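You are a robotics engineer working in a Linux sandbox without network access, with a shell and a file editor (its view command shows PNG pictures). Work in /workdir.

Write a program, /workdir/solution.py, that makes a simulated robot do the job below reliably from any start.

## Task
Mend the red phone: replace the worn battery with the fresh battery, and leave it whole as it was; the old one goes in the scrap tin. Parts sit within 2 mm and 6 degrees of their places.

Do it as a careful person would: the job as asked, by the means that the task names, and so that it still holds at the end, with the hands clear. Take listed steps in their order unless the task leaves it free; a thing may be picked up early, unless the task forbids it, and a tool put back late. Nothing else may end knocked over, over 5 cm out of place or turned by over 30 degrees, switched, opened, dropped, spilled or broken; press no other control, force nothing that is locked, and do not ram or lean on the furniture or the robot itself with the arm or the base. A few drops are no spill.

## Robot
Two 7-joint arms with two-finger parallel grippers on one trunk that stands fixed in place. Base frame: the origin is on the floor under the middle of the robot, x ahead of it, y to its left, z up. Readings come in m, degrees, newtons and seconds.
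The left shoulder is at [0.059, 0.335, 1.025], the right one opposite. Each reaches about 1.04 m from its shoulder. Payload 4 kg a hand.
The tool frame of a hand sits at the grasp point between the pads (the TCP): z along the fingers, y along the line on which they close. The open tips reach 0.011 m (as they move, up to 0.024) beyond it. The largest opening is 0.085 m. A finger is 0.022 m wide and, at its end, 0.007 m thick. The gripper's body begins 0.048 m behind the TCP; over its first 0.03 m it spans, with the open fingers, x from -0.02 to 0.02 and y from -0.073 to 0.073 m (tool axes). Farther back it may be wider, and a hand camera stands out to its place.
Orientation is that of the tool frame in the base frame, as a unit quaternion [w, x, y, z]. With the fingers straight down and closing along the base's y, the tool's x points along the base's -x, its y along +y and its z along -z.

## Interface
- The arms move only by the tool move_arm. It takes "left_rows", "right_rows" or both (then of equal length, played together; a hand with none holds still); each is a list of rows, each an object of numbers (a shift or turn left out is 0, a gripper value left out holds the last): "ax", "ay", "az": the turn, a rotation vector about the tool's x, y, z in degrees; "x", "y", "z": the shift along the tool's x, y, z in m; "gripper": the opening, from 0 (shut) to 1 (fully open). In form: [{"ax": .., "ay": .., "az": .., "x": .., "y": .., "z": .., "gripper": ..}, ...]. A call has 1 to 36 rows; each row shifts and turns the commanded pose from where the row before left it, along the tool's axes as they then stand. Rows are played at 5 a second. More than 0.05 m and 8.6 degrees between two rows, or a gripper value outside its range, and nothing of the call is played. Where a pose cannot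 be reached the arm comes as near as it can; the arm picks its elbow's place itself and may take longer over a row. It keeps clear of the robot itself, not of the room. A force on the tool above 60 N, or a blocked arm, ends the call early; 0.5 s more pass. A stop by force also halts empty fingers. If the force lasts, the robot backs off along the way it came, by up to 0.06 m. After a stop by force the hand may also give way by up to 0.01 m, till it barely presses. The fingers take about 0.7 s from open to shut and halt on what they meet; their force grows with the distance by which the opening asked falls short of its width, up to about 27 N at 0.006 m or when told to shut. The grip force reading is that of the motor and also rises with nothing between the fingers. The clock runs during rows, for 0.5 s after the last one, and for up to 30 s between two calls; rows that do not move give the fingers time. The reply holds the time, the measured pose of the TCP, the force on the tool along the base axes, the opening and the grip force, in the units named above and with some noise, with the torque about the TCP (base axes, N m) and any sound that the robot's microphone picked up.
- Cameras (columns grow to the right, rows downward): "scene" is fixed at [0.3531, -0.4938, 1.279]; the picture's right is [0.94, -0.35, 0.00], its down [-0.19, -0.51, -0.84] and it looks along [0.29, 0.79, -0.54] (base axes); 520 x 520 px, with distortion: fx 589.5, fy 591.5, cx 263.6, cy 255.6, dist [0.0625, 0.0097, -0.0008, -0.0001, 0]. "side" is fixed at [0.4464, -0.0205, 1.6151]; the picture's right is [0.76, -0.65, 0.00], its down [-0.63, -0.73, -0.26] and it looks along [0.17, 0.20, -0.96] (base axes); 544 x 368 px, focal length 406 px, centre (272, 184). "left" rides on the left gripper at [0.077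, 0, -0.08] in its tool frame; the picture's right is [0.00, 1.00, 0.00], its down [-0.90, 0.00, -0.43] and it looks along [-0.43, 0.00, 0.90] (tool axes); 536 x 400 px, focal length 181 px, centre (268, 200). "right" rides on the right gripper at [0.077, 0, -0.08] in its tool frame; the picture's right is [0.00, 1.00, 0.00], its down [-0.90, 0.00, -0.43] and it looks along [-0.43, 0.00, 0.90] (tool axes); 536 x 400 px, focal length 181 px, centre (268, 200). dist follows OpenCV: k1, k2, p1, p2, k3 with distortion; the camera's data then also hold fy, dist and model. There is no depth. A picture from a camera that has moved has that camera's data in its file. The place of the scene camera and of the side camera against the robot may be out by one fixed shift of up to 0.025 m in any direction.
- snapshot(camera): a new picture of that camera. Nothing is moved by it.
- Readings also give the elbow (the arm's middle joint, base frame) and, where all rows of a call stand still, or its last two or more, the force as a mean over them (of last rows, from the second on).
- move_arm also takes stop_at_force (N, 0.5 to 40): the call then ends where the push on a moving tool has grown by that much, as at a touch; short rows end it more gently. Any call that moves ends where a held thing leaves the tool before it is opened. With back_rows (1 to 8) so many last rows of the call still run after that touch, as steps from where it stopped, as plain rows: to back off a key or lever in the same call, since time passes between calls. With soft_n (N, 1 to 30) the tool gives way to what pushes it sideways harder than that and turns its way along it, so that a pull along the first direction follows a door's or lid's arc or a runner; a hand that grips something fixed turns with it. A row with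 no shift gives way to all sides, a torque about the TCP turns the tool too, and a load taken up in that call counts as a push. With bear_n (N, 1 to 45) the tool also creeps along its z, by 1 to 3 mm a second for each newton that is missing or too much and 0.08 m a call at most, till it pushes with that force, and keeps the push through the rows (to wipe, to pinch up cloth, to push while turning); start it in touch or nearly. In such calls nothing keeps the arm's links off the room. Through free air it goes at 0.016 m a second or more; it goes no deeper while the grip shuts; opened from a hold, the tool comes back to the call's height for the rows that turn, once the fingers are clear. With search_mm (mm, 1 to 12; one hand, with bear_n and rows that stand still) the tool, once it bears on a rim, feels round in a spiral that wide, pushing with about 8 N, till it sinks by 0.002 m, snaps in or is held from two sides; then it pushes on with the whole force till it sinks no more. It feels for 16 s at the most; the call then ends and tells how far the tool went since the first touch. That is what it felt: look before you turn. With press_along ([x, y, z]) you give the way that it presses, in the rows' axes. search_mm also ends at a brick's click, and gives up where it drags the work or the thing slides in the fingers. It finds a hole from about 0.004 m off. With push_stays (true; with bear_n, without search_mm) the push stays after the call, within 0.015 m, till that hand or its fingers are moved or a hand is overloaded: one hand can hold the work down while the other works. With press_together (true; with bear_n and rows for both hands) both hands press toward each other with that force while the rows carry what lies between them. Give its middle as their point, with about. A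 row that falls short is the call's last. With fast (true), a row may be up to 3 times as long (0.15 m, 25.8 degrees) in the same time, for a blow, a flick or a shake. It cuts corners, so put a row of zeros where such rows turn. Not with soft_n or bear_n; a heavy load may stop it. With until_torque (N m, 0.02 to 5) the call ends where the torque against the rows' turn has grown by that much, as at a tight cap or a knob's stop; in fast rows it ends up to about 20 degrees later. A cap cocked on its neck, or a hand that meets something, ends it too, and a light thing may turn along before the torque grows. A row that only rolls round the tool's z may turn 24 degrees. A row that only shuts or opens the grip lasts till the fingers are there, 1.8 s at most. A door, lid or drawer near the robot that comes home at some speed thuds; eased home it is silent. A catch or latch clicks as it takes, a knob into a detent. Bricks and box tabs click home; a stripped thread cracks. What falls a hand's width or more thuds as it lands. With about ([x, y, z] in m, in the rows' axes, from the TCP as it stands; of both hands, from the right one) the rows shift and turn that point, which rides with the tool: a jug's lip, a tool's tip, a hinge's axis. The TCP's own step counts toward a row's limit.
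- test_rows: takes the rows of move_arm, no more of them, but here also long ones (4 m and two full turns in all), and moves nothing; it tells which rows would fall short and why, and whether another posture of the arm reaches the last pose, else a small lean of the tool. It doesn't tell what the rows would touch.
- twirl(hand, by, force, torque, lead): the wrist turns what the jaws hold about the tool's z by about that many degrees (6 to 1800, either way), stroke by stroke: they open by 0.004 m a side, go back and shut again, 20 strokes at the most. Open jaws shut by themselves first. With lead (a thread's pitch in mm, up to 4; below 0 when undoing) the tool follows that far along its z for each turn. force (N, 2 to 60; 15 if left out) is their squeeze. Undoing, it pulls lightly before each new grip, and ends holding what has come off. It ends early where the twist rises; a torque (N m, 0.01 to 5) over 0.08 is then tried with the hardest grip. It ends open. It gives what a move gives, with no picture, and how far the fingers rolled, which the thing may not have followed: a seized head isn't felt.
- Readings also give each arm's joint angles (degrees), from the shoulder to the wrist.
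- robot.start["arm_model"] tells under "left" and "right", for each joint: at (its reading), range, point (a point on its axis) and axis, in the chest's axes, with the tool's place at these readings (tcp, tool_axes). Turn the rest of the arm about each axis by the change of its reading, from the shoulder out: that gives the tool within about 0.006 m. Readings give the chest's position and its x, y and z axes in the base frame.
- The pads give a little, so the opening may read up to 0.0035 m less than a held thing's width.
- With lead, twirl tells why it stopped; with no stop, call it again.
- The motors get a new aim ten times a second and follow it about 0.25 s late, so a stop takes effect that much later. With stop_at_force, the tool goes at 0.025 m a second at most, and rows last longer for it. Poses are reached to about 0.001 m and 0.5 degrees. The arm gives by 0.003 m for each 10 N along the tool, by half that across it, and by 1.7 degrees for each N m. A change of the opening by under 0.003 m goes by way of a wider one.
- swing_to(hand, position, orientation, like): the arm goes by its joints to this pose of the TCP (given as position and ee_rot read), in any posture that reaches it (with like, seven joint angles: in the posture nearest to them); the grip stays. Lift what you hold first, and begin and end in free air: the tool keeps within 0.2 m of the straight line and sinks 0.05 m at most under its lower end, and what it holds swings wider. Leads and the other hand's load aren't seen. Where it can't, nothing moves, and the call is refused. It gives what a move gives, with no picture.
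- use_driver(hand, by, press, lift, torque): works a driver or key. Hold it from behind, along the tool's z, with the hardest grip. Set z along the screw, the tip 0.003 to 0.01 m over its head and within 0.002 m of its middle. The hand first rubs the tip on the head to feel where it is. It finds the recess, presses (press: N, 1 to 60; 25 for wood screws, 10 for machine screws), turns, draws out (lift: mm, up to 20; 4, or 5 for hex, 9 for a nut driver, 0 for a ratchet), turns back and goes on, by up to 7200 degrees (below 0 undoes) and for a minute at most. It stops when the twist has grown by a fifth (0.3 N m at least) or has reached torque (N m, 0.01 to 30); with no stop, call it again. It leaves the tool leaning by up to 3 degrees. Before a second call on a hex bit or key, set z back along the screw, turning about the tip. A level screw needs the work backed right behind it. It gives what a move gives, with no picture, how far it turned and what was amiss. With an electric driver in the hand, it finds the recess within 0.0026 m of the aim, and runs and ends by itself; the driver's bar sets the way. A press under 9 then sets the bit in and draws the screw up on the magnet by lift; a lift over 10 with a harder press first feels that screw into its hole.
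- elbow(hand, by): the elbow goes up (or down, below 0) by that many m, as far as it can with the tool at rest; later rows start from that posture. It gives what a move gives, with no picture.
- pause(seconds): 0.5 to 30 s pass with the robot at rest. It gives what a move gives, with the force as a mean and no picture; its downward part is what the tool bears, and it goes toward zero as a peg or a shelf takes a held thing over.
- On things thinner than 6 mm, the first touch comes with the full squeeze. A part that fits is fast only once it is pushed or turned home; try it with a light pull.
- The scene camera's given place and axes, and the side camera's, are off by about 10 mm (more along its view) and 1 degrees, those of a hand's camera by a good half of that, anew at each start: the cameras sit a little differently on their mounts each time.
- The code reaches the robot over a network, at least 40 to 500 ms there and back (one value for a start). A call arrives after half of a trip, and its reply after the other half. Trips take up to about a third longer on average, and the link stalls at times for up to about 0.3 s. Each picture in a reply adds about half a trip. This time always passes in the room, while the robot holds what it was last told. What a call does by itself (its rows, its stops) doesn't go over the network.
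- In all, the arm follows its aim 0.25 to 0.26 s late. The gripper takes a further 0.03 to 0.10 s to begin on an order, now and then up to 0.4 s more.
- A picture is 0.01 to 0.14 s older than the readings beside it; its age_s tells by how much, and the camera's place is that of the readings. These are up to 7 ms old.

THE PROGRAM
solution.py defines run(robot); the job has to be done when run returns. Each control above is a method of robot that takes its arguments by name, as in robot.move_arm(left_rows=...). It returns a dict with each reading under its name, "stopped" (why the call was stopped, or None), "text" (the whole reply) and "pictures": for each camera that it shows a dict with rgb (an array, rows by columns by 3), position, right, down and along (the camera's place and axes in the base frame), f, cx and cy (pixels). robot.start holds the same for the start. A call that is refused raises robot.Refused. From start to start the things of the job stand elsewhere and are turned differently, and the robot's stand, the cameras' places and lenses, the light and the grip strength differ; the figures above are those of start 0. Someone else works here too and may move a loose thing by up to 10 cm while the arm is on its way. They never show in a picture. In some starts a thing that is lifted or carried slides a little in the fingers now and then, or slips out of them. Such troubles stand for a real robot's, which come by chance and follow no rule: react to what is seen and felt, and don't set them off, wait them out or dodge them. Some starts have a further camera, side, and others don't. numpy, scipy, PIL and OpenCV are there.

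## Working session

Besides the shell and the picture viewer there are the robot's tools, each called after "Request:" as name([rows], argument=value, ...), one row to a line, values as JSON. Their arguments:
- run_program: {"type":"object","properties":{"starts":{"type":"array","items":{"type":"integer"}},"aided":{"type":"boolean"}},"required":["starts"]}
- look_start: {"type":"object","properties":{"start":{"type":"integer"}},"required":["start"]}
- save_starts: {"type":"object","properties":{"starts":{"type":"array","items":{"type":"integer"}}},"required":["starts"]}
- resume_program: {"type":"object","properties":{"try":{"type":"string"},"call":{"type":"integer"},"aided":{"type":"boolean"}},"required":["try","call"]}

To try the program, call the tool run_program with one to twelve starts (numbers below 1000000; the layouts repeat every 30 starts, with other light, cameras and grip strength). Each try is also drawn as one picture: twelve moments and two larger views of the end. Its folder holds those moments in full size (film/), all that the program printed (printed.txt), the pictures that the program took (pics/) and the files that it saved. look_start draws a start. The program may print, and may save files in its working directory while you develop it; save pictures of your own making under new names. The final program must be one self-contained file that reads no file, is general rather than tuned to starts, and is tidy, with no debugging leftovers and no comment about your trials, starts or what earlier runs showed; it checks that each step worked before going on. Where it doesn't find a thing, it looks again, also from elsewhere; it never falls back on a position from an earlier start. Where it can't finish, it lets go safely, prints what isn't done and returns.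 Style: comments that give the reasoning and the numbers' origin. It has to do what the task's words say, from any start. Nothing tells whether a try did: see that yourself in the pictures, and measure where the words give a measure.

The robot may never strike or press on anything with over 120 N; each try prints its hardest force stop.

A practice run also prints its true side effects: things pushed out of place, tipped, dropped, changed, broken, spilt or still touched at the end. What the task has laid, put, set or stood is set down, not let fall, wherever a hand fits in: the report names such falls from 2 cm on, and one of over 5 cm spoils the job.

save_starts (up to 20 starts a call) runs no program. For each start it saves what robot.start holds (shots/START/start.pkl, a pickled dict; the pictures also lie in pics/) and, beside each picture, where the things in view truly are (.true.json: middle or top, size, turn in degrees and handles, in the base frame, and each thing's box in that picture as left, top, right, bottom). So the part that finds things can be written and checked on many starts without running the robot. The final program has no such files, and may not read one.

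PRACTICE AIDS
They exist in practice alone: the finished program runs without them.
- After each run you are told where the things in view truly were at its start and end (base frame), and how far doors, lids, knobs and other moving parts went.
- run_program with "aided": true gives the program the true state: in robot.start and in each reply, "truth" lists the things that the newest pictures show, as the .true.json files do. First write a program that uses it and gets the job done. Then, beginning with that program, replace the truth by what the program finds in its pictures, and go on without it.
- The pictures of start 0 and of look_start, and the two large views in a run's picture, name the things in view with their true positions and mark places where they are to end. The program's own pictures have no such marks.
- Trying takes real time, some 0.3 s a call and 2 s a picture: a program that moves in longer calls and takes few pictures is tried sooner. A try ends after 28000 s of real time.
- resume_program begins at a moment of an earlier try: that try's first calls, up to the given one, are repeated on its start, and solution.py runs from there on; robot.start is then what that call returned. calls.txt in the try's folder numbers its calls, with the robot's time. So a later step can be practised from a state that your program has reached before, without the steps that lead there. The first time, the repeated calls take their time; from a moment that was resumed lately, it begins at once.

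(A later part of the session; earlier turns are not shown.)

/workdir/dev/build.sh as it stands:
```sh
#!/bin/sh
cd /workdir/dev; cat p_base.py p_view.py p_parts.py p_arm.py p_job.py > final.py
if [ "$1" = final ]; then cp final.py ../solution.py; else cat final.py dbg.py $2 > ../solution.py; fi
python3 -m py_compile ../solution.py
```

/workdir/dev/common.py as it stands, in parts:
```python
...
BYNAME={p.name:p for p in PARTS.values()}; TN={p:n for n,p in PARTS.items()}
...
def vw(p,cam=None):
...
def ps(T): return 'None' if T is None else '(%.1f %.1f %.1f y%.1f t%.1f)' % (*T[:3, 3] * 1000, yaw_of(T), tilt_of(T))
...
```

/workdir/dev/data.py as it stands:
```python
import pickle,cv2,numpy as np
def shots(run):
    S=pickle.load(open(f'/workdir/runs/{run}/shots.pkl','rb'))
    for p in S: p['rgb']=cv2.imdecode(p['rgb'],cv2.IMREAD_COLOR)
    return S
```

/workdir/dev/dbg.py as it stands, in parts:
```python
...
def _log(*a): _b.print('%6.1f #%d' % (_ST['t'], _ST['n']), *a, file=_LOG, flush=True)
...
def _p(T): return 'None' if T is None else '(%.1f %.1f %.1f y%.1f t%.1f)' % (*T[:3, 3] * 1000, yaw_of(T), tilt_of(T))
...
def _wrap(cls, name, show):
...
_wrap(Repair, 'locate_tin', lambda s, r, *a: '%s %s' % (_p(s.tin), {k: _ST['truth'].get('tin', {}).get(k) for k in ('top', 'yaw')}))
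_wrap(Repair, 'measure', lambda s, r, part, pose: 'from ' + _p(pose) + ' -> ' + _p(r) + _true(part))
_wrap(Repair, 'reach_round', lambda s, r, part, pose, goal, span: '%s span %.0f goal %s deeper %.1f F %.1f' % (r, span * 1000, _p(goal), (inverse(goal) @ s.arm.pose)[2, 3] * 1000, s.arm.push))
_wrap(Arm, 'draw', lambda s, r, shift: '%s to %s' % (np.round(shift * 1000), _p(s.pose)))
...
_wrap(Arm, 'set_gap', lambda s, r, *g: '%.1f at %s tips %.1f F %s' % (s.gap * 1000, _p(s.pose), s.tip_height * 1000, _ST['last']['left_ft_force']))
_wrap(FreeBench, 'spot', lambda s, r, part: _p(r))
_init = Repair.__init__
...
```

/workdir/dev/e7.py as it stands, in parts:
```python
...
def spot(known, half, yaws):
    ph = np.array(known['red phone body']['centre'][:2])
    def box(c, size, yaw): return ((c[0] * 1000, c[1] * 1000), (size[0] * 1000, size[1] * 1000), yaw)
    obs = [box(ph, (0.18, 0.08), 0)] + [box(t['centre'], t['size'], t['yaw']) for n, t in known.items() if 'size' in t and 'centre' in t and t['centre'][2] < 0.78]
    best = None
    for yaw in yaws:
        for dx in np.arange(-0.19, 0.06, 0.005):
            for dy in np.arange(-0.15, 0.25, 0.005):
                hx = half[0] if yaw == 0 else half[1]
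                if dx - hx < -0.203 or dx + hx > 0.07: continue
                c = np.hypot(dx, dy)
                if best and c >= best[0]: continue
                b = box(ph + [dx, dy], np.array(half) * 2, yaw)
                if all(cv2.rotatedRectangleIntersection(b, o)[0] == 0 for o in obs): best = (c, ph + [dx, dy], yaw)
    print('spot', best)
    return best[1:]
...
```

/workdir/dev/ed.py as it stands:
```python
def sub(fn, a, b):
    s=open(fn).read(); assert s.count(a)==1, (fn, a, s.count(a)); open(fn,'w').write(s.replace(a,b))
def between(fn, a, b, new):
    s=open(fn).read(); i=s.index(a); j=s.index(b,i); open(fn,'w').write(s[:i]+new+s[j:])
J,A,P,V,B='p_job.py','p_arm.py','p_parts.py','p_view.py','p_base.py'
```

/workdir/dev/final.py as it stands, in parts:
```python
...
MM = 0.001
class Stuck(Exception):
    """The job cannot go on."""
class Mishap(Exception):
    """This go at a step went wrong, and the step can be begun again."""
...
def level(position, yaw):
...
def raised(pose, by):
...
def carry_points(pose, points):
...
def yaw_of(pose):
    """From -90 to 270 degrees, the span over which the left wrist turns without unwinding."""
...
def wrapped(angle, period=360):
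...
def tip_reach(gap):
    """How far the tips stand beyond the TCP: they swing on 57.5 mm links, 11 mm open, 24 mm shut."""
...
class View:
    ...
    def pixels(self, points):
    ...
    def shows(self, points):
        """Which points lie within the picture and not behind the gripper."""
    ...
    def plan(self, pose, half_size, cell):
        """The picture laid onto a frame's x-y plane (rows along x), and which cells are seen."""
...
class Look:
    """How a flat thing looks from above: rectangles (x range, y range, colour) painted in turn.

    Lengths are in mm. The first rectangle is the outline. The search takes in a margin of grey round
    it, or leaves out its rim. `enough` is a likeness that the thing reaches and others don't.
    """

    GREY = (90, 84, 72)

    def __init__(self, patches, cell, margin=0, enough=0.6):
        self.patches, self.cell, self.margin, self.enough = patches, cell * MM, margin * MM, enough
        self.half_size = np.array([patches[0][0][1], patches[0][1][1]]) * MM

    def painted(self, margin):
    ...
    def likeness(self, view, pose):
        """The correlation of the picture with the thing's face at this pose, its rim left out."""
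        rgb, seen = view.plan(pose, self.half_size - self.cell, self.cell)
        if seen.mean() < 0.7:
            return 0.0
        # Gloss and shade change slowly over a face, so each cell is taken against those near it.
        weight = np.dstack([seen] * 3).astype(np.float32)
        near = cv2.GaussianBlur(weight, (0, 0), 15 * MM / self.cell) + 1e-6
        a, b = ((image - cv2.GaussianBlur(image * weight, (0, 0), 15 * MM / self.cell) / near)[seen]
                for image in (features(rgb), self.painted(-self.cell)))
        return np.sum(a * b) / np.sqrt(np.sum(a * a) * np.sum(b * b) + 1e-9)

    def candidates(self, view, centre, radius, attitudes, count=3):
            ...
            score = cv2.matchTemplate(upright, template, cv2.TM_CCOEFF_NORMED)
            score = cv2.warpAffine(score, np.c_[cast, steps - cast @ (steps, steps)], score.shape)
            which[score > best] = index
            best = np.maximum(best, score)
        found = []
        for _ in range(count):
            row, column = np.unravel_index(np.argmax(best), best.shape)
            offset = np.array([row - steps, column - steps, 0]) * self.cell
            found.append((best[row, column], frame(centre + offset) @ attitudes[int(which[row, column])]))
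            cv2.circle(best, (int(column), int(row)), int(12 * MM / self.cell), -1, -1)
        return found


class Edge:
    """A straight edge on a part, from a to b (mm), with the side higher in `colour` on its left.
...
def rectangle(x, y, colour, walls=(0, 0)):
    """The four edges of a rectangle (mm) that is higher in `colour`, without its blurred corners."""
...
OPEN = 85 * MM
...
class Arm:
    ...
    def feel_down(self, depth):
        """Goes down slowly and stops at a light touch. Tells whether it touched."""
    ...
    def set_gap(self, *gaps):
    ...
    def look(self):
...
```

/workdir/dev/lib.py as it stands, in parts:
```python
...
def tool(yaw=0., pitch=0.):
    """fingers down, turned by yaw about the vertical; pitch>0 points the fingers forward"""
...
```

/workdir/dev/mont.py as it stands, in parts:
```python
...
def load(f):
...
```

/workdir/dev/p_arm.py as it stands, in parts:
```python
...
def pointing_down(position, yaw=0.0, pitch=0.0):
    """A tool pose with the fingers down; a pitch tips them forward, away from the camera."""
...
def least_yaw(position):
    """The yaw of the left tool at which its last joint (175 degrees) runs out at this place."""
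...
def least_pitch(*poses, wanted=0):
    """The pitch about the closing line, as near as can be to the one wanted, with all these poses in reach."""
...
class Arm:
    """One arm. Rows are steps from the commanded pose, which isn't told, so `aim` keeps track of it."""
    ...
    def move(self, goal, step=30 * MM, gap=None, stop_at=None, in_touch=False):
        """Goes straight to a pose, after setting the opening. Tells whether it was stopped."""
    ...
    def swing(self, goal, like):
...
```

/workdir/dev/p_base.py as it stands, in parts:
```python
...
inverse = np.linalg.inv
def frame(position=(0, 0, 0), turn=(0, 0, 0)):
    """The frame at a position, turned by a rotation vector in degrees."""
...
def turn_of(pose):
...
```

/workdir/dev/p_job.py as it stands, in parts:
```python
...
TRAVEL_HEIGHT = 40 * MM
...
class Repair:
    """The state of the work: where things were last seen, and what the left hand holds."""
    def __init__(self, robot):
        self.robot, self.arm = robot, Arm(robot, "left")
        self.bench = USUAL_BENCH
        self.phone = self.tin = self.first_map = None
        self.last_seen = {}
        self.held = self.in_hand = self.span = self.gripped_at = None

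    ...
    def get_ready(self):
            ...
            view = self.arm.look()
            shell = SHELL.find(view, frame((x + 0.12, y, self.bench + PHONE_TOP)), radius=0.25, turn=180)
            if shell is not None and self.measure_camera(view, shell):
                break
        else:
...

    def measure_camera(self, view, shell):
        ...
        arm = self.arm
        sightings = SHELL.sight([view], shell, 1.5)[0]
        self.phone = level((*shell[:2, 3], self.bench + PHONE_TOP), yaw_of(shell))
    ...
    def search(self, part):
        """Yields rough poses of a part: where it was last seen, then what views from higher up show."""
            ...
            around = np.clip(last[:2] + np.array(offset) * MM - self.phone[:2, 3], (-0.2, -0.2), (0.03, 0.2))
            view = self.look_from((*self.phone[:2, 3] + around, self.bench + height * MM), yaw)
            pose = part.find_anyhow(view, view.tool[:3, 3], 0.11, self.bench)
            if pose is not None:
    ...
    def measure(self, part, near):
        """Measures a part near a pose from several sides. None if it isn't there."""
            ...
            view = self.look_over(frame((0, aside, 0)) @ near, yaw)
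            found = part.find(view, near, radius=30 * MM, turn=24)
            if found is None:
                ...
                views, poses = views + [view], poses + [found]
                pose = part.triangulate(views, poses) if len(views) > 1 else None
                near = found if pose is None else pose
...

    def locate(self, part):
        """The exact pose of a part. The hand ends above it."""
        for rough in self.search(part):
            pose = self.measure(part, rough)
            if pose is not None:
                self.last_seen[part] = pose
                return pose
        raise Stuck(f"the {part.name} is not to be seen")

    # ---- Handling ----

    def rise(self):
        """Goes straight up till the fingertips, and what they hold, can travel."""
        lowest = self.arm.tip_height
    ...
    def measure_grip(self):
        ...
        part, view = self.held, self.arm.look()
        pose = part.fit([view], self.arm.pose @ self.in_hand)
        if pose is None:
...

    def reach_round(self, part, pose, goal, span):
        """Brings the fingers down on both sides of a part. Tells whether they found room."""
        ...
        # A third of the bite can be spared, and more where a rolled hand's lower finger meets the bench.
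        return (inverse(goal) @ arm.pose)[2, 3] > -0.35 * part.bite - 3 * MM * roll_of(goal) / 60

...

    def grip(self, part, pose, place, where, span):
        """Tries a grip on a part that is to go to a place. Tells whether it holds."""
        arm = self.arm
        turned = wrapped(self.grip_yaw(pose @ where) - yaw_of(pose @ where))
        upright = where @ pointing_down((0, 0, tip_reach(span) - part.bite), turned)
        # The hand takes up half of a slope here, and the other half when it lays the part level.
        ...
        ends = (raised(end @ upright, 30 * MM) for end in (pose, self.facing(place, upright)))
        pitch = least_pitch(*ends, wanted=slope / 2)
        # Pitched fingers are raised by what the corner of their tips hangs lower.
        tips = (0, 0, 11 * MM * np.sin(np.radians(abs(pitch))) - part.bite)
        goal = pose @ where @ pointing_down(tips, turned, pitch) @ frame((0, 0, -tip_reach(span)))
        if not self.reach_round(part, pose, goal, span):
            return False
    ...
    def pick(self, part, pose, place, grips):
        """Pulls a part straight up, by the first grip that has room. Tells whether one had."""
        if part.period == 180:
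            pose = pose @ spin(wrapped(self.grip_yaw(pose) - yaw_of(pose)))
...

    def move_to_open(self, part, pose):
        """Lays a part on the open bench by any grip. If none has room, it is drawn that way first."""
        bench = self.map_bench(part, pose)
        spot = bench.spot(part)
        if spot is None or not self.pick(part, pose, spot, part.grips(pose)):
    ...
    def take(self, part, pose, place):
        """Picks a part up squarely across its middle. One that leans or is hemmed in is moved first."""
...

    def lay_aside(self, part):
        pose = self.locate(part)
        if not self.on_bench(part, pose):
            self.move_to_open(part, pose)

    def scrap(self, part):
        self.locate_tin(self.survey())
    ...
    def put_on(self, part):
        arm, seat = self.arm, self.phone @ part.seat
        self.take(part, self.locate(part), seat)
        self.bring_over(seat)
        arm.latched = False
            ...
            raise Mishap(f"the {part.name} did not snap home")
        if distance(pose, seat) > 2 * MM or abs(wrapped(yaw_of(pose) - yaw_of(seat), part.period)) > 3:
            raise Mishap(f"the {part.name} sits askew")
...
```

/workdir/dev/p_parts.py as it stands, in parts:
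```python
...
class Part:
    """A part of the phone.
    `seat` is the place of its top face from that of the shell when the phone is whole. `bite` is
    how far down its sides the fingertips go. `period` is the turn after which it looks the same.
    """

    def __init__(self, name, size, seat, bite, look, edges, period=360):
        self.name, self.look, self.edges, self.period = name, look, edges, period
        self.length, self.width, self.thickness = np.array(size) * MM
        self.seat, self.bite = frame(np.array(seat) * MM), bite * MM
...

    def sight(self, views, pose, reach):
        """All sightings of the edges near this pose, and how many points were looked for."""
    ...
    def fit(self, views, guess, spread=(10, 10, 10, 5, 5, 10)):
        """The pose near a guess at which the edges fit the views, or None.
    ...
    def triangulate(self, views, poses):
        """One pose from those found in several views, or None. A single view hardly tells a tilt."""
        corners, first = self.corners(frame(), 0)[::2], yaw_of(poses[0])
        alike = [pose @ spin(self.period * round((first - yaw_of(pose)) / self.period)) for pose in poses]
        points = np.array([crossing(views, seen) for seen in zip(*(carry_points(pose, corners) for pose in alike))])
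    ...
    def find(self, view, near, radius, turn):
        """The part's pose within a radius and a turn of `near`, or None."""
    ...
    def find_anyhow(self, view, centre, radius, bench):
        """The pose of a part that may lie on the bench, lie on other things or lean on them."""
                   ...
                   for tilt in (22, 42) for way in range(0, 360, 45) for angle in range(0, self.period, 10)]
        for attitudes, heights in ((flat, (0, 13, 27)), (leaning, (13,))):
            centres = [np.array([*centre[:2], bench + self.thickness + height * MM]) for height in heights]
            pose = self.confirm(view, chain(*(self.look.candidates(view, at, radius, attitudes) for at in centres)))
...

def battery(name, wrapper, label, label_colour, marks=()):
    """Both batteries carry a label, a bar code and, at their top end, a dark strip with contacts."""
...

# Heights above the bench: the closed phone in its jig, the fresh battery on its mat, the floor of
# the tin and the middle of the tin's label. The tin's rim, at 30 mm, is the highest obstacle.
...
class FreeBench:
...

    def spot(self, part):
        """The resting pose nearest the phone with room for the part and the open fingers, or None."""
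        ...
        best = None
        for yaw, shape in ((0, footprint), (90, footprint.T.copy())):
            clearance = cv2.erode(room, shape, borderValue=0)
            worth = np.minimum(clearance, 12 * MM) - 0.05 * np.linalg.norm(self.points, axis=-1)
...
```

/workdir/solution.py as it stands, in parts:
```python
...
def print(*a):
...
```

View /tmp/m.png

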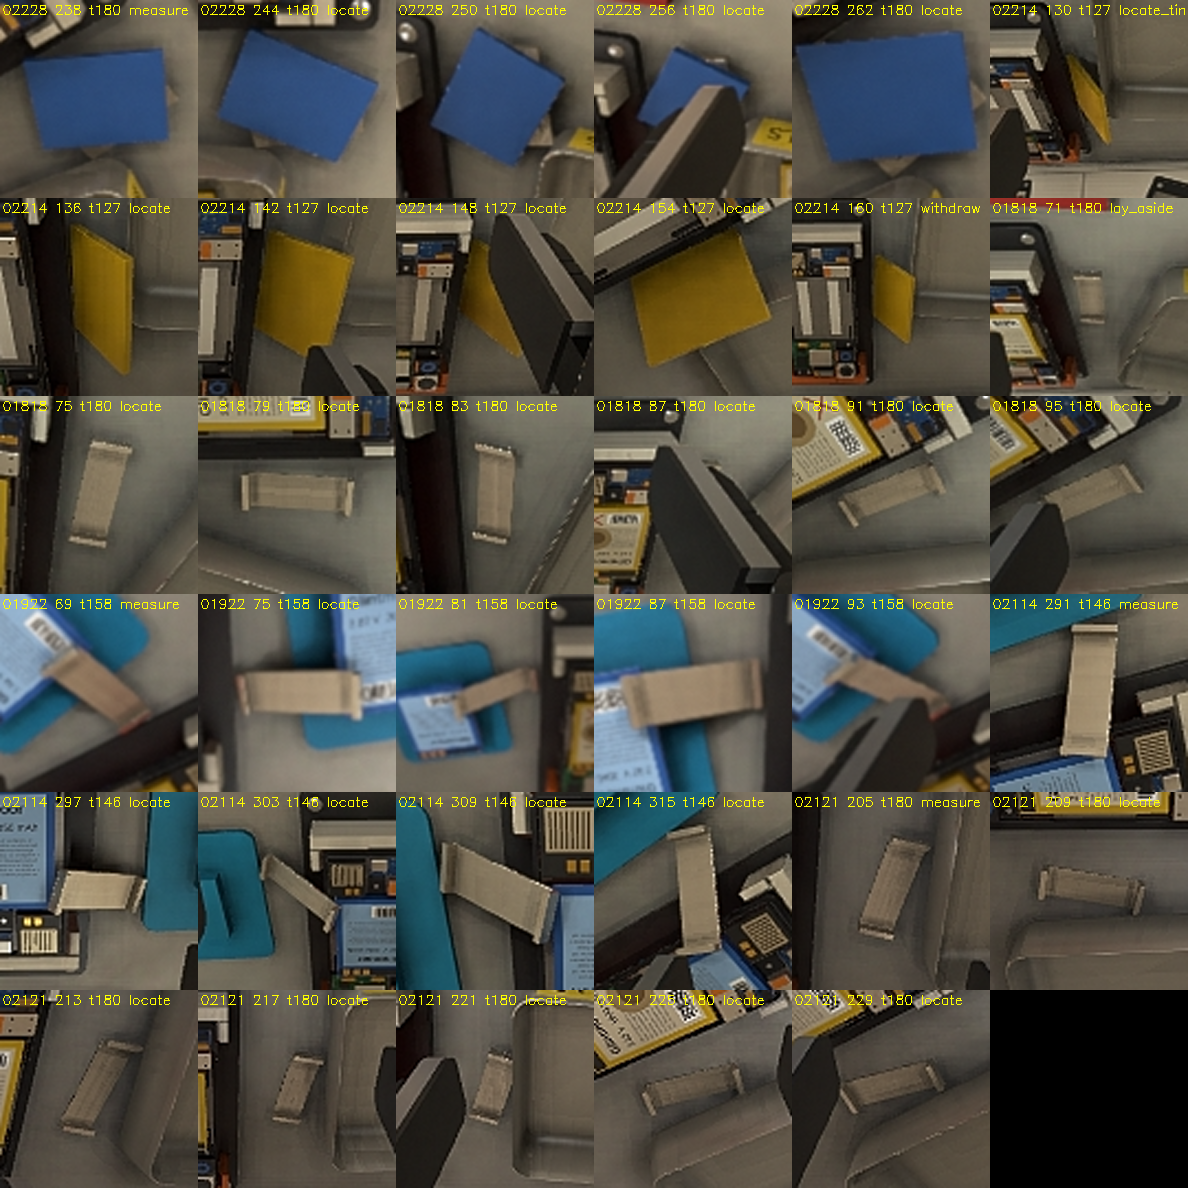

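```bash
cd /workdir/dev && cat > exp_lean.py <<'EOF'
def run(robot):
    Arm(robot, "right").move(pointing_down((0.40, -0.33, 1.05)))
    arm = Arm(robot, 'left'); log = []
    read = arm.read
    def r(reply): read(reply); log.append((reply['left_elbow'], reply['left_joint angles'], reply['text']))
    arm.read = r
    for x, y in ((0.55, 0.2), (0.70, 0.27), (0.62, 0.08), (0.55, 0.33)):
        for yaw in (110, 135, 160):
            arm.swing(pointing_down((0.54, 0.22, 0.98)), like=[14, 35, 0, 75, 0, 70, 165])
            arm.move(pointing_down((x, y, 0.87), yaw)); log.clear()
            for pitch in (-20, -40, -60, -78):
                arm.move(pointing_down((x, y, 0.87), yaw, pitch))
            e = inverse(pointing_down((x, y, 0.87), yaw, -78)) @ arm.pose
            j = log[-1][1]
            for pitch in (-40, 0): arm.move(pointing_down((x, y, 0.87), yaw, pitch))
            arm.move(pointing_down((x, y, 0.87), 20))
            print(x, y, yaw, 'err %.1f %.1f' % (np.linalg.norm(e[:3, 3]) * 1000, np.linalg.norm(turn_of(e))), 'elbow y', [round(l[0][1], 2) for l in log], 'j', np.round(j).astype(int).tolist(), 'end', np.round(log[-1][1]).astype(int).tolist(), 'STOP' * any('stopped' in l[2] for l in log))
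EOF
cat p_base.py p_view.py p_parts.py p_arm.py exp_lean.py > ../solution.py
```

```text
(no output)
```

Request:
run_program(starts=[3], aided=true)

```text
start 3: the program ran to its end; ended at 301 s after 109 calls; force stops 0; side effects: none; picture: runs/025_start3/film.png
truly, at the start (base frame, m): red phone body middle [0.678, 0.2, 0.765], turned -90.0 degrees; fresh battery middle [0.706, 0.106, 0.754], turned -102.0 degrees; red back shell middle [0.678, 0.2, 0.768], turned -90.0 degrees; tin top [0.63, 0.363, 0.744], turned -95.0 degrees; scrap tin middle [0.63, 0.363, 0.755], turned -95.0 degrees; door lever middle [0.339, 0.672, 1.021], turned to -0.0 degrees (shut 0.0, open 40.0); red phone leaflet middle [0.861, 0.304, 0.885], turned -92.0 degrees; new screen middle [0.585, -0.014, 0.753], turned -90.0 degrees; blue phone middle [0.585, -0.106, 0.756], turned -90.0 degrees; press parts mat middle [0.662, -0.06, 0.746], turned -90.0 degrees; battery mat middle [0.706, 0.106, 0.746], turned -102.0 degrees
truly, at the end (base frame, m): red phone body middle [0.678, 0.2, 0.765], turned -90.0 degrees; fresh battery middle [0.706, 0.106, 0.754], turned -102.0 degrees; red back shell middle [0.678, 0.2, 0.768], turned -90.0 degrees; tin top [0.63, 0.363, 0.744], turned -95.0 degrees; scrap tin middle [0.63, 0.363, 0.755], turned -95.0 degrees; battery mat middle [0.706, 0.106, 0.746], turned -102.0 degrees; red phone leaflet middle [0.861, 0.304, 0.885], turned -92.0 degrees; new screen middle [0.585, -0.014, 0.753], turned -90.0 degrees; pressure plate middle [0.739, -0.014, 0.756], turned -90.0 degrees; blue phone middle [0.585, -0.106, 0.756], turned -90.0 degrees; washer mat middle [0.673, -0.423, 0.746], turned -90.0 degrees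; press parts mat middle [0.662, -0.06, 0.746], turned -90.0 degrees; door lever middle [0.339, 0.672, 1.021], turned to -0.0 degrees (shut 0.0, open 40.0)
truly, parts that move: door lever turns from 0 (shut) to 40 (open) degrees: -0 at the start, -0 to -0 on the way, -0 at the end
0.55 0.2 110 err 0.6 0.2 elbow y [0.3, 0.4, 0.49, 0.56, 0.39, 0.21, 0.27] j [-38, 62, -24, 110, -76, 59, 166] end [14, 37, -1, 89, 1, 54, 144] 
0.55 0.2 135 err 2.3 32.3 elbow y [0.27, 0.51, 0.58, 0.58, 0.5, 0.2, 0.28] j [-46, 54, -65, 127, -47, -17, 105] end [12, 37, -4, 89, 3, 54, 143] STOP
0.55 0.2 160 err 0.2 16.1 elbow y [0.22, 0.42, 0.46, 0.51, 0.41, 0.41, 0.45] j [-28, 62, -53, 145, -10, -73, 49] end [-14, 87, -112, 80, -94, -117, 175] 
0.7 0.27 110 err 0.5 0.2 elbow y [0.33, 0.42, 0.5, 0.55, 0.42, 0.26, 0.3] j [-34, 70, -21, 74, -64, 69, 138] end [6, 54, 1, 52, -1, 73, 155] 
0.7 0.27 135 err 9.6 21.5 elbow y [0.3, 0.42, 0.58, 0.58, 0.41, 0.24, 0.3] j [-44, 60, -50, 101, -67, 11, 135] end [6, 54, 3, 53, -3, 73, 156] STOP
0.7 0.27 160 err 5.5 22.0 elbow y [0.25, 0.41, 0.58, 0.58, 0.41, 0.24, 0.31] j [-41, 62, -61, 115, -26, -34, 76] end [4, 54, -2, 52, 2, 73, 154] STOP
0.62 0.08 110 err 9.9 3.6 elbow y [0.23, 0.35, 0.52, 0.58, 0.34, 0.15, 0.2] j [-37, 78, -58, 102, -64, 21, 153] end [24, 50, 1, 62, -1, 68, 137] STOP
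0.62 0.08 135 err 9.0 13.4 elbow y [0.2, 0.36, 0.57, 0.58, 0.37, 0.14, 0.2] j [-35, 80, -74, 121, -18, -38, 95] end [24, 50, 0, 62, 0, 68, 136] STOP
0.62 0.08 160 err 0.5 0.2 elbow y [0.12, 0.28, 0.32, 0.27, 0.26, 0.13, 0.21] j [9, 63, -24, 129, -5, -89, 21] end [24, 50, -1, 62, 1, 68, 136] 
0.55 0.33 110 err 10.8 6.9 elbow y [0.37, 0.45, 0.54, 0.58, 0.57, 0.29, 0.35] j [-44, 57, -15, 100, -61, 69, 152] end [-4, 35, -6, 92, 4, 53, 157] STOP
0.55 0.33 135 err 2.4 19.4 elbow y [0.34, 0.48, 0.57, 0.58, 0.46, 0.26, 0.34] j [-52, 47, -29, 124, -92, 37, 167] end [-2, 35, -3, 92, 2, 52, 158] STOP
0.55 0.33 160 err 8.3 36.4 elbow y [0.3, 0.59, 0.58, 0.58, 0.57, 0.24, 0.33] j [-55, 46, -63, 131, -49, -24, 90] end [0, 35, 0, 93, 1, 53, 160] STOP
```

```bash
cd /workdir/dev && python3 - <<'EOF'
s=open('exp_lean.py').read()
s=s.replace("((0.55, 0.2), (0.70, 0.27), (0.62, 0.08), (0.55, 0.33))","((0.53, 0.2), (0.72, 0.27), (0.72, -0.04), (0.53, 0.33), (0.53, -0.05))")
s=s.replace("for yaw in (110, 135, 160):","for off in (40, 60, 80):\n            yaw = least_yaw((x, y)) + 175 + off")
s=s.replace("arm.move(pointing_down((x, y, 0.87), yaw)); log.clear()","T = pointing_down((x, y, 0.85), yaw); T = T @ frame(turn=(0, -least_pitch(T), 0)); arm.move(T); log.clear()").replace('0.87','0.85')
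s=s.replace("for pitch in (-40, 0): arm.move(pointing_down((x, y, 0.85), yaw, pitch))","arm.move(T)").replace("arm.move(pointing_down((x, y, 0.85), 20))","arm.move(pointing_down((0.56, 0.15, 0.9), 20))").replace("print(x, y, yaw,","print(x, y, off, round(yaw),")
open('exp_lean.py','w').write(s)
EOF
cat p_base.py p_view.py p_parts.py p_arm.py exp_lean.py > ../solution.py
```

```text
(no output)
```

Request:
run_program(starts=[3], aided=true)

```text
start 3: the program ran to its end; ended at 419 s after 121 calls; force stops 0; side effects: none; picture: runs/026_start3/film.png
truly, at the start (base frame, m): red phone body middle [0.678, 0.2, 0.765], turned -90.0 degrees; fresh battery middle [0.706, 0.106, 0.754], turned -102.0 degrees; red back shell middle [0.678, 0.2, 0.768], turned -90.0 degrees; tin top [0.63, 0.363, 0.744], turned -95.0 degrees; scrap tin middle [0.63, 0.363, 0.755], turned -95.0 degrees; door lever middle [0.339, 0.672, 1.021], turned to -0.0 degrees (shut 0.0, open 40.0); red phone leaflet middle [0.861, 0.304, 0.885], turned -92.0 degrees; new screen middle [0.585, -0.014, 0.753], turned -90.0 degrees; blue phone middle [0.585, -0.106, 0.756], turned -90.0 degrees; press parts mat middle [0.662, -0.06, 0.746], turned -90.0 degrees; battery mat middle [0.706, 0.106, 0.746], turned -102.0 degrees
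truly, at the end (base frame, m): red phone body middle [0.678, 0.2, 0.765], turned -90.0 degrees; fresh battery middle [0.706, 0.106, 0.754], turned -102.0 degrees; red back shell middle [0.678, 0.2, 0.768], turned -90.0 degrees; tin top [0.63, 0.363, 0.744], turned -95.0 degrees; battery mat middle [0.706, 0.106, 0.746], turned -102.0 degrees; new screen middle [0.585, -0.014, 0.753], turned -90.0 degrees; scrap tin middle [0.63, 0.363, 0.755], turned -95.0 degrees; press parts mat middle [0.662, -0.06, 0.746], turned -90.0 degrees; pressure plate middle [0.739, -0.014, 0.756], turned -90.0 degrees; blue phone middle [0.585, -0.106, 0.756], turned -90.0 degrees; red phone leaflet middle [0.861, 0.304, 0.885], turned -92.0 degrees; yellow rubber pad middle [0.739, -0.106, 0.754], turned -90.0 degrees; washer mat middle [0.673, -0.423, 0.746], turned -90.0 degrees
truly, parts that move: door lever turns from 0 (shut) to 40 (open) degrees: -0 at the start, -0 to -0 on the way, -0 at the end
0.53 0.2 40 204 err 0.3 0.2 elbow y [0.11, 0.04, -0.04, -0.09, 0.15, 0.26] j [96, 85, 61, 129, -64, -18, -37] end [16, 37, -6, 81, 4, 61, 137] 
0.53 0.2 60 224 err 0.3 0.2 elbow y [0.06, -0.02, -0.09, -0.08, 0.13, 0.27] j [99, 100, 81, 110, -28, 32, -78] end [16, 38, -6, 81, 4, 61, 137] 
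0.53 0.2 80 244 err 0.3 0.2 elbow y [0.04, -0.04, -0.08, -0.09, 0.12, 0.26] j [88, 96, 81, 89, -15, 60, -94] end [17, 38, -5, 81, 4, 61, 137] 
0.72 0.27 40 214 err 0.6 0.1 elbow y [0.14, 0.06, -0.02, -0.06, 0.23, 0.28] j [71, 96, 79, 101, -47, 4, -51] end [12, 38, -12, 81, 9, 62, 133] 
0.72 0.27 60 234 err 0.9 0.3 elbow y [0.12, 0.03, -0.03, -0.04, 0.21, 0.25] j [66, 99, 86, 78, -20, 42, -85] end [18, 37, -4, 81, 2, 62, 139] 
0.72 0.27 80 254 err 0.6 0.3 elbow y [0.12, 0.05, 0.02, 0.01, 0.2, 0.26] j [51, 96, 82, 45, -9, 78, -98] end [19, 37, -2, 81, 2, 62, 139] 
0.72 -0.04 40 190 err 0.4 0.3 elbow y [0.05, -0.01, -0.07, -0.08, 0.08, 0.27] j [84, 98, 84, 82, -30, 13, -69] end [14, 38, -10, 81, 8, 62, 135] 
0.72 -0.04 60 210 err 0.7 0.2 elbow y [0.05, -0.02, -0.06, -0.07, 0.05, 0.31] j [75, 96, 81, 52, -6, 53, -94] end [7, 40, -22, 80, 16, 63, 128] 
0.72 -0.04 80 230 err 9.6 28.5 elbow y [0.07, 0.05, 0.03, 0.02, 0.03, 0.14] j [49, 87, 69, 3, -19, 96, -90] end [43, 42, 41, 82, 152, -66, -18] 
0.53 0.33 40 219 err 1.3 0.1 elbow y [0.15, 0.08, -0.01, -0.08, 0.2, 0.26] j [80, 81, 55, 132, -70, -24, -32] end [17, 38, -4, 81, 3, 62, 138] 
0.53 0.33 60 239 err 0.6 0.2 elbow y [0.1, 0.0, -0.08, -0.08, 0.19, 0.26] j [86, 102, 83, 113, -33, 32, -74] end [17, 37, -4, 81, 3, 62, 138] 
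0.53 0.33 80 259 err 0.7 0.2 elbow y [0.07, -0.01, -0.06, -0.07, 0.17, 0.26] j [75, 98, 83, 93, -19, 60, -91] end [17, 38, -5, 81, 3, 62, 138] 
0.53 -0.05 40 181 err 0.2 15.1 elbow y [0.04, -0.0, -0.08, -0.08, 0.0, 0.14] j [107, 86, 82, 112, -100, 18, 11] end [40, 47, 43, 74, -31, 77, 164] 
0.53 -0.05 60 201 err 0.2 0.2 elbow y [0.01, -0.04, -0.08, -0.08, 0.1, 0.32] j [104, 88, 69, 90, 11, 36, -109] end [2, 41, -31, 80, 22, 64, 123] 
0.53 -0.05 80 221 err 0.7 0.3 elbow y [-0.02, -0.06, -0.09, -0.09, 0.04, 0.26] j [94, 94, 78, 62, -6, 71, -99] end [17, 38, -5, 81, 3, 62, 138]
```

```bash
cd /workdir/dev && python3 - <<'EOF'
from ed import *
s=open(P).read()
i=s.index('    def sight(self, views, pose, reach):'); j=s.index('def battery(')
methods=s[i:j].rstrip()+'\n'
s=s[:i].rstrip()+'\n\n\n'+s[j:]
open(P,'w').write(s)
open(V,'a').write('''

class Face:
    """One side of a part: its look finds it and its edges measure it. It repeats after `period` degrees."""

    def __init__(self, look, edges, period=360):
        self.look, self.edges, self.period = look, edges, period

'''+methods)
sub(V,'''        corners, first = self.corners(frame(), 0)[::2], yaw_of(poses[0])
''','''        (x, y), first = self.look.half_size, yaw_of(poses[0])
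        corners = np.array([(a, b, 0) for a in (-x, x) for b in (-y, y)])
''')
sub(V,'((flat, (0, 13, 27)), (leaning, (13,)))','((flat, (5, 18, 32)), (leaning, (18,)))')
sub(V,'bench + self.thickness + height * MM','bench + height * MM')
sub(P,'''    how far down its sides the fingertips go. `period` is the turn after which it looks the same.
    """

    def __init__(self, name, size, seat, bite, look, edges, period=360):
        self.name, self.look, self.edges, self.period = name, look, edges, period
''','''    how far down its sides the fingertips go. A part that can land face down has a `back`.
    """

    def __init__(self, name, size, seat, bite, front, back=None):
        self.name, self.front, self.back = name, front, back
''')
between(P,'def battery(','# Heights above the bench','''def battery(name, wrapper, wrapper_colour, label, label_colour, marks=()):
    """Both batteries carry a label, a bar code and, at their top end, a dark strip with contacts."""
    outline = (-30, 30), (-22.5, 22.5), wrapper
    patches = [outline, ((-27, 21.3), (-19.1, 19.1), label), ((23.7, 29), (-21, 21), (38, 33, 28)),
               ((23.7, 28.5), (-19, -3), (110, 80, 40)), ((-25.3, -17.2), (-2.2, 16.8), (150, 140, 125)), *marks]
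    return Part(name, size=(60, 45, 4.5), seat=(-7, 0, -2.7), bite=4.2,
                front=Face(Look(patches, cell=1.5, enough=0.69), rectangle(*patches[1][:2], label_colour)),
                back=Face(Look([outline], cell=2, margin=6, enough=0.6, plain=True),
                          rectangle(*outline[:2], wrapper_colour, walls=(4.5, 4.5)), period=180))


WORN = battery("worn battery", wrapper=(150, 112, 25), wrapper_colour=(1, 0.5, -2), label=(145, 125, 90),
               label_colour=(0, 0, 1), marks=[((-13, 3), (-16, 0), (95, 72, 40))])
FRESH = battery("fresh battery", wrapper=(40, 65, 105), wrapper_colour=(-1, 0, 1), label=(112, 132, 146),
                label_colour=(1, 0.5, 0))

# The strap is a thin beige plate with two dark ribs, on a leg at each end. Its ends lie in the
# fingers' shade, which takes 0.2 mm off. The ribs' short ends count fourfold: they are always sharp.
PLATE = (-9, 9), (-26.5, 26.5), (135, 115, 89)
BEIGENESS = (1.5, 0, -1)
STRAP = Part(
    "strap", size=(18, 53, 5.5), seat=(-7, 0, -1.4), bite=4.8,
    front=Face(
        Look([PLATE] + [((x - 0.7, x + 0.7), (-19, 19), (65, 52, 38)) for x in (-4, 4)], cell=1, margin=-2),
        rectangle((-9, 9), (-26.3, 26.3), BEIGENESS, walls=(5.5, 0.8))
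        + [Edge((x, -17), (x, 17), (1, 1, 0), line=True) for x in (-4, 4)]
        + [Edge((x - 0.8 * end, 19 * end), (x + 0.8 * end, 19 * end), (1, 1, 0))
           for x in (-4, 4) for end in (-1, 1)] * 4, period=180),
    back=Face(
        Look([PLATE], cell=1.5, margin=4.5, enough=0.5, plain=True, depth=4.7),
        [Edge((9 * side, -20 * side), (9 * side, 20 * side), BEIGENESS, z=-4.7, wall=0.8) for side in (-1, 1)]
        + rectangle(*PLATE[:2], BEIGENESS, walls=(5.5, 0))[::2] * 2, period=180))

# The shell is red with a black camera island. The phone's body is as wide, so the tips stay 1.5 mm
# above it. Beside the jig's orange clamp the sides are left out and the end needs another colour.
REDNESS = np.array([1, -1.1, 0])
SHELL = Part(
    "back shell", size=(130, 58, 7.5), seat=(0, 0, 0), bite=6,
    front=Face(
        Look([((-65, 65), (-29, 29), (110, 30, 22)), ((29, 62), (9.7, 26), (45, 40, 34))],
             cell=2.5, margin=8, enough=0.48),
        [Edge((-60, -28.8), (38, -28.8), REDNESS, z=-0.5, wall=7),
         Edge((38, 28.8), (-60, 28.8), REDNESS, z=-0.5, wall=7),
         Edge((-64.7, 24), (-64.7, -24), REDNESS, z=-0.5, wall=7),
         Edge((64.8, -24), (64.8, 6), (1, -2.5, 1), z=-0.5, wall=7),
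         Edge((29.3, 23), (29.3, 13), -REDNESS, z=1, wall=1),
         Edge((33, 9.7), (58, 9.7), -REDNESS, z=1, wall=1)]))

''')
# Look: plain, depth
sub(V,'''    it, or leaves out its rim. `enough` is a likeness that the thing reaches and others don't.
''','''    it, or leaves out its rim. `enough` is a likeness that the thing reaches and others don't; that of
    a `plain` thing takes in the margin too. The picture lies `depth` under the thing's frame.
''')
sub(V,'''    def __init__(self, patches, cell, margin=0, enough=0.6):
        self.patches, self.cell, self.margin, self.enough = patches, cell * MM, margin * MM, enough
''','''    def __init__(self, patches, cell, margin=0, enough=0.6, plain=False, depth=0):
        self.patches, self.cell, self.margin, self.enough = patches, cell * MM, margin * MM, enough
        self.rim, self.depth = self.margin if plain else -self.cell, depth * MM
''')
sub(V,'''at this pose, its rim left out."""
        rgb, seen = view.plan(pose, self.half_size - self.cell, self.cell)''','''at this pose."""
        rgb, seen = view.plan(pose @ frame((0, 0, -self.depth)), self.half_size + self.rim, self.cell)''')
sub(V,'self.painted(-self.cell)))','self.painted(self.rim)))')
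sub(V,'''            found.append((best[row, column], frame(centre + offset) @ attitudes[int(which[row, column])]))
''','''            pose = frame(centre + offset) @ attitudes[int(which[row, column])] @ frame((0, 0, self.depth))
            found.append((best[row, column], pose))
''')
s=open(J).read()
for a,b in (('SHELL.find(','SHELL.front.find('),('SHELL.sight(','SHELL.front.sight('),('part.find(','self.face[part].find('),('part.find_anyhow(','self.face[part].find_anyhow('),('part.fit(','self.face[part].fit('),('part.triangulate(','self.face[part].triangulate('),('if part.period == 180','if self.face[part].period == 180'),('part.period)','part.front.period)')):
    assert a in s,a; s=s.replace(a,b)
open(J,'w').write(s)
sub(J,'''        self.last_seen = {}
''','''        self.last_seen, self.face = {}, {part: part.front for part in (SHELL, STRAP, WORN, FRESH)}
''')
EOF
./build.sh dev; cat > t6.py <<'EOF'
exec(open('/workdir/dev/common.py').read())
from multiprocessing import Pool
cv2.setNumThreads(1)
D=pickle.load(open('tilted.pkl','rb')); cases=[]
for p in D:
    t=p['truth'][TN[BYNAME[p['part']]]]
    if t['tilt']>100 and 'survey' not in p['tag']:
        p['rgb']=cv2.imdecode(p['rgb'],cv2.IMREAD_COLOR); v=vw(p)
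        if v.shows(np.array([t['centre']]))[0] and np.linalg.norm(v.tool[:2,3]-t['centre'][:2])<0.1: cases.append(p)
def one(p):
    part=BYNAME[p['part']]; t=p['truth'][TN[part]]; v=vw(p); f=part.back; c=np.array(t['centre']); t0=time.time()
    f.look.enough=0.3
    pose=f.find_anyhow(v,v.tool[:3,3],0.11,p['bench'])
    if pose is None: return p['run'],p['n'],part.name,None
    mid=carry_points(pose,(0,0,-part.thickness/2))
    return p['run'],p['n'],part.name,t['tilt'],'px %.1f'%np.linalg.norm(v.pixels(mid)-v.pixels(c)),ps(pose),'like %.2f'%f.look.likeness(v,pose),round(time.time()-t0)
if __name__=='__main__':
    for x in Pool(2).imap(one,cases): print(*x,flush=True)
EOF
OMP_NUM_THREADS=1 timeout 570 python3 t6.py
```

```text
018_start18 75 strap 180 px 0.8 (657.7 160.4 743.1 y86.0 t2.6) like 0.69 2
018_start18 77 strap 180 px 0.7 (657.4 160.4 743.0 y86.0 t2.5) like 0.70 2
018_start18 79 strap 180 px 0.7 (655.8 160.2 745.8 y85.2 t1.6) like 0.74 2
018_start18 83 strap 180 px 0.8 (658.3 158.5 742.0 y84.7 t1.5) like 0.67 2
018_start18 91 strap 180 px 0.4 (656.2 161.7 744.1 y85.7 t3.0) like 0.67 2
018_start18 93 strap 180 px 0.8 (656.6 160.4 744.4 y85.8 t1.8) like 0.73 2
018_start18 95 strap 180 px 74.5 (610.2 90.0 757.2 y-1.4 t14.7) like 0.58 2
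018_start18 97 strap 180 px 0.6 (658.5 160.0 742.7 y85.9 t2.8) like 0.63 2
019_start22 69 strap 158 px 2.4 (647.5 28.4 758.3 y173.2 t41.9) like 0.62 6
019_start22 71 strap 158 px 0.8 (648.4 29.6 755.3 y14.6 t6.2) like 0.65 2
019_start22 73 strap 158 px 61.8 (678.0 -16.2 737.1 y99.6 t2.6) like 0.61 1
019_start22 75 strap 158 px 0.7 (647.0 29.1 747.3 y2.0 t3.2) like 0.66 2
019_start22 77 strap 158 px 122.7 (684.4 -111.2 761.1 y5.4 t7.9) like 0.57 2
019_start22 87 strap 158 px 2.3 (648.8 28.5 759.8 y7.2 t1.3) like 0.65 2
019_start22 89 strap 158 px 174.2 (678.3 -110.7 771.6 y0.5 t1.1) like 0.63 2
019_start22 91 strap 158 px 1.6 (649.8 29.1 751.3 y12.9 t3.2) like 0.62 2
021_start14 291 strap 146 px 0.8 (643.6 107.3 758.1 y162.0 t2.2) like 0.59 2
021_start14 293 strap 146 px 1.2 (651.5 102.3 739.2 y145.0 t3.4) like 0.51 2
021_start14 295 strap 146 px 0.5 (643.3 107.7 755.8 y162.1 t0.5) like 0.59 2
021_start14 297 strap 146 px 47.1 (696.5 104.6 783.1 y90.5 t2.8) like 0.50 2
021_start14 299 strap 146 px 106.3 (643.3 1.9 787.6 y91.9 t2.8) like 0.62 2
021_start14 303 strap 146 px 37.8 (604.6 141.7 765.3 y-1.6 t5.7) like 0.56 2
021_start14 309 strap 146 px 3.2 (642.7 101.7 757.4 y-20.9 t37.9) like 0.58 7
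021_start14 311 strap 146 px 0.7 (642.3 101.8 769.1 y160.6 t6.2) like 0.59 2
021_start14 313 strap 146 px 3.5 (644.0 103.1 746.4 y153.7 t2.9) like 0.51 2
021_start14 315 strap 146 px 4.9 (656.6 114.8 744.1 y146.8 t4.3) like 0.58 2
021_start21 205 strap 180 px 0.5 (679.4 179.6 741.2 y78.3 t1.3) like 0.65 2
021_start21 207 strap 180 px 0.8 (679.9 179.6 740.6 y78.5 t1.0) like 0.63 2
021_start21 209 strap 180 px 0.8 (676.8 178.3 745.5 y78.3 t3.5) like 0.58 2
021_start21 211 strap 180 px 0.8 (675.4 179.3 742.7 y77.8 t2.3) like 0.60 2
021_start21 215 strap 180 px 0.5 (676.8 178.5 746.6 y78.2 t5.7) like 0.58 1
021_start21 223 strap 180 px 0.7 (676.6 178.9 745.3 y78.2 t3.2) like 0.60 2
021_start21 227 strap 180 px 0.6 (677.3 179.2 744.2 y77.9 t3.1) like 0.62 2
022_start14 132 worn battery 127 px 1.0 (666.2 212.4 755.4 y166.8 t19.6) like 0.86 1
022_start14 134 worn battery 127 px 11.1 (653.7 200.7 769.0 y178.8 t4.6) like 0.41 2
022_start14 136 worn battery 127 px 0.5 (670.1 205.5 750.0 y178.2 t51.6) like 0.79 2
022_start14 138 worn battery 127 px 2.6 (664.4 215.5 748.5 y-1.5 t5.4) like 0.86 2
022_start14 140 worn battery 127 px 0.4 (662.6 206.5 755.2 y-1.9 t52.9) like 0.85 1
022_start14 142 worn battery 127 px 1.1 (671.9 216.3 745.8 y177.5 t0.7) like 0.83 1
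022_start14 152 worn battery 127 px 11.3 (664.4 200.5 768.3 y-2.0 t5.9) like 0.50 2
022_start14 154 worn battery 127 px 1.1 (664.4 209.4 761.7 y171.3 t12.1) like 0.87 1
022_start14 156 worn battery 127 px 0.8 (666.8 206.5 754.2 y178.5 t52.1) like 0.85 1
022_start28 238 fresh battery 180 px 0.4 (671.9 224.4 748.1 y155.0 t1.9) like 0.91 1
022_start28 240 fresh battery 180 px 0.4 (672.2 222.7 749.0 y155.2 t1.5) like 0.90 1
022_start28 242 fresh battery 180 px 0.2 (672.1 222.9 748.8 y155.2 t1.4) like 0.90 1
022_start28 244 fresh battery 180 px 0.4 (671.5 224.1 748.7 y155.3 t2.4) like 0.91 2
022_start28 246 fresh battery 180 px 0.3 (670.6 223.3 749.6 y155.3 t2.7) like 0.87 1
022_start28 248 fresh battery 180 px 0.5 (672.5 224.2 746.5 y154.9 t2.3) like 0.89 1
022_start28 250 fresh battery 180 px 1.0 (672.7 222.6 749.4 y154.3 t2.2) like 0.84 1
022_start28 258 fresh battery 180 px 0.6 (671.5 222.8 749.2 y155.0 t0.6) like 0.90 1
022_start28 260 fresh battery 180 px 0.2 (671.7 224.6 748.6 y155.4 t2.3) like 0.87 1
022_start28 262 fresh battery 180 px 0.5 (671.9 223.5 748.7 y155.1 t0.6) like 0.93 1
022_start28 264 fresh battery 180 px 8.9 (665.8 230.2 748.2 y244.9 t18.6) like 0.72 4
022_start28 266 fresh battery 180 px 0.5 (673.0 222.5 747.8 y155.3 t0.9) like 0.91 1
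```

```bash
cd /workdir/dev && python3 - <<'EOF'
from ed import *
sub(P,'margin=6, enough=0.6, plain=True','margin=6, enough=0.74, plain=True')
between(J,'    def locate(self, part):','    # ---- Handling ----','''    def locate(self, part):
        """The exact pose of a part, whichever face is up. The hand ends above it."""
        faces = [face for face in (part.front, part.back) if face is not None]
        for face in sorted(faces, key=lambda face: face is not self.face[part]):
            self.face[part] = face
            for rough in self.search(part):
                pose = self.measure(part, rough)
                if pose is not None:
                    self.last_seen[part] = pose
                    return pose
        raise Stuck(f"the {part.name} is not to be seen")

''')
sub(J,'''    def grip(self, part, pose, place, where, span):
        """Tries a grip on a part that is to go to a place. Tells whether it holds."""
        arm = self.arm
''','''    def grip(self, part, pose, place, where, span, lean=0):
        """Tries a grip on a part that is to go to a place. Tells whether it holds."""
        arm, bite = self.arm, part.bite + self.face[part].look.depth / 2
''')
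sub(J,'tip_reach(span) - part.bite), turned)','tip_reach(span) - bite), turned)')
sub(J,'wanted=slope / 2)','wanted=lean + slope / 2)')
sub(J,'np.radians(abs(pitch))) - part.bite)','np.radians(abs(pitch))) - bite)')
sub(J,'if not self.reach_round(part, pose, goal, span):','if not self.reach_round(part, pose, goal, span, bite):')
sub(J,'def reach_round(self, part, pose, goal, span):','def reach_round(self, part, pose, goal, span, bite):')
sub(J,'-0.35 * part.bite','-0.35 * bite')
sub(J,'''    def move_to_open(self, part, pose):''','''    def move_to_open(self, part, pose, yaws=(0, 90)):''')
sub(J,'spot = bench.spot(part)','spot = bench.spot(part, yaws)')
sub(P,'def spot(self, part):','def spot(self, part, yaws):')
sub(P,'''        for yaw, shape in ((0, footprint), (90, footprint.T.copy())):
            clearance = cv2.erode(room, shape, borderValue=0)''','''        for yaw in yaws:
            clearance = cv2.erode(room, footprint.T.copy() if yaw else footprint, borderValue=0)''')
sub(J,'''    def lay_aside(self, part):''','''    def turn_over(self, part, pose):
        """Stands a part on one end, 15 degrees past upright, and lets it topple onto its other face."""
        arm = self.arm
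        short, long = sorted((part.length, part.width))
        crosswise = 90 if long == part.width else 0
        self.move_to_open(part, pose, yaws=[crosswise])
        pose = self.locate(part)
        # The hand takes the near end leaning one way, and lets go leaning the other way.
        near_end = level(pose[:3, 3], wrapped(yaw_of(pose) + crosswise, 180)) @ frame((-0.33 * long, 0, 0))
        if not self.grip(part, pose, pose, inverse(pose) @ near_end, short, lean=29):
            raise Mishap(f"the fingers found no room beside the {part.name}")
        # A lean toward the robot's right, 60 degrees off the arm, keeps the elbow from the door.
        yaw = least_yaw(pose[:3, 3]) + 235
        upright = pointing_down(pose[:3, 3] + (0, 0, TRAVEL_HEIGHT + long), yaw)
        upright = upright @ frame(turn=(0, -least_pitch(upright), 0))
        leaning = pointing_down((0, 0, 0), yaw, -76)
        corners = part.corners(leaning @ self.in_hand, 0)
        foot = corners[np.argsort(corners[:, 2])[:2]].mean(axis=0)
        leaning[:3, 3] = carry_points(level(pose[:3, 3], yaw), (-long / 2, 0, -part.thickness)) - foot
        arm.move(raised(arm.aim, long), step=10 * MM)
        for tool in (upright, raised(leaning, TRAVEL_HEIGHT)):
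            arm.move(tool)
        if not arm.move(raised(leaning, 5 * MM), step=5 * MM, stop_at=3):
            arm.feel_down(10 * MM)
        arm.set_gap(OPEN)
        self.held, self.face[part] = None, part.front
        for tool in (raised(arm.aim, TRAVEL_HEIGHT), upright):
            arm.move(tool)
        pose = self.locate(part)
        if self.face[part] is not part.front:
            raise Mishap(f"the {part.name} still lies face down")
        return pose

    def lay_aside(self, part):''')
sub(J,'''        self.take(part, self.locate(part), seat)
''','''        pose = self.locate(part)
        if self.face[part] is not part.front:
            pose = self.turn_over(part, pose)
        self.take(part, pose, seat)
''')
sub('dbg.py',"lambda s, r, part, pose, goal, span: '%s span","lambda s, r, part, pose, goal, span, bite: '%s span")
sub('dbg.py',"_wrap(FreeBench, 'spot', lambda s, r, part: _p(r))","_wrap(FreeBench, 'spot', lambda s, r, part, yaws: _p(r))")
sub('dbg.py',"'from ' + _p(pose)","('' if s.face[part] is part.front else 'BACK ') + 'from ' + _p(pose)")
open('flip.py','w').write('''# turns the fresh battery and the strap face down first, to practise the recovery
_put_on = Repair.put_on
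def _flipped_put_on(s, part):
    if part.back is not None and part.name not in _ST:
        _ST[part.name] = 1; _log('FLIPPING')
        s.turn_over(part, s.locate(part))
        _log('STILL UP')
    _put_on(s, part)
Repair.put_on = _flipped_put_on
_search = Repair.search
def _short(s, part):
    if 'turn_over' in [f.name for f in _tb.extract_stack()] and s.face[part] is part.front: yield s.last_seen[part]
    else: yield from _search(s, part)
Repair.search = _short
''')
EOF
./build.sh dev flip.py
```

```text
(no output)
```

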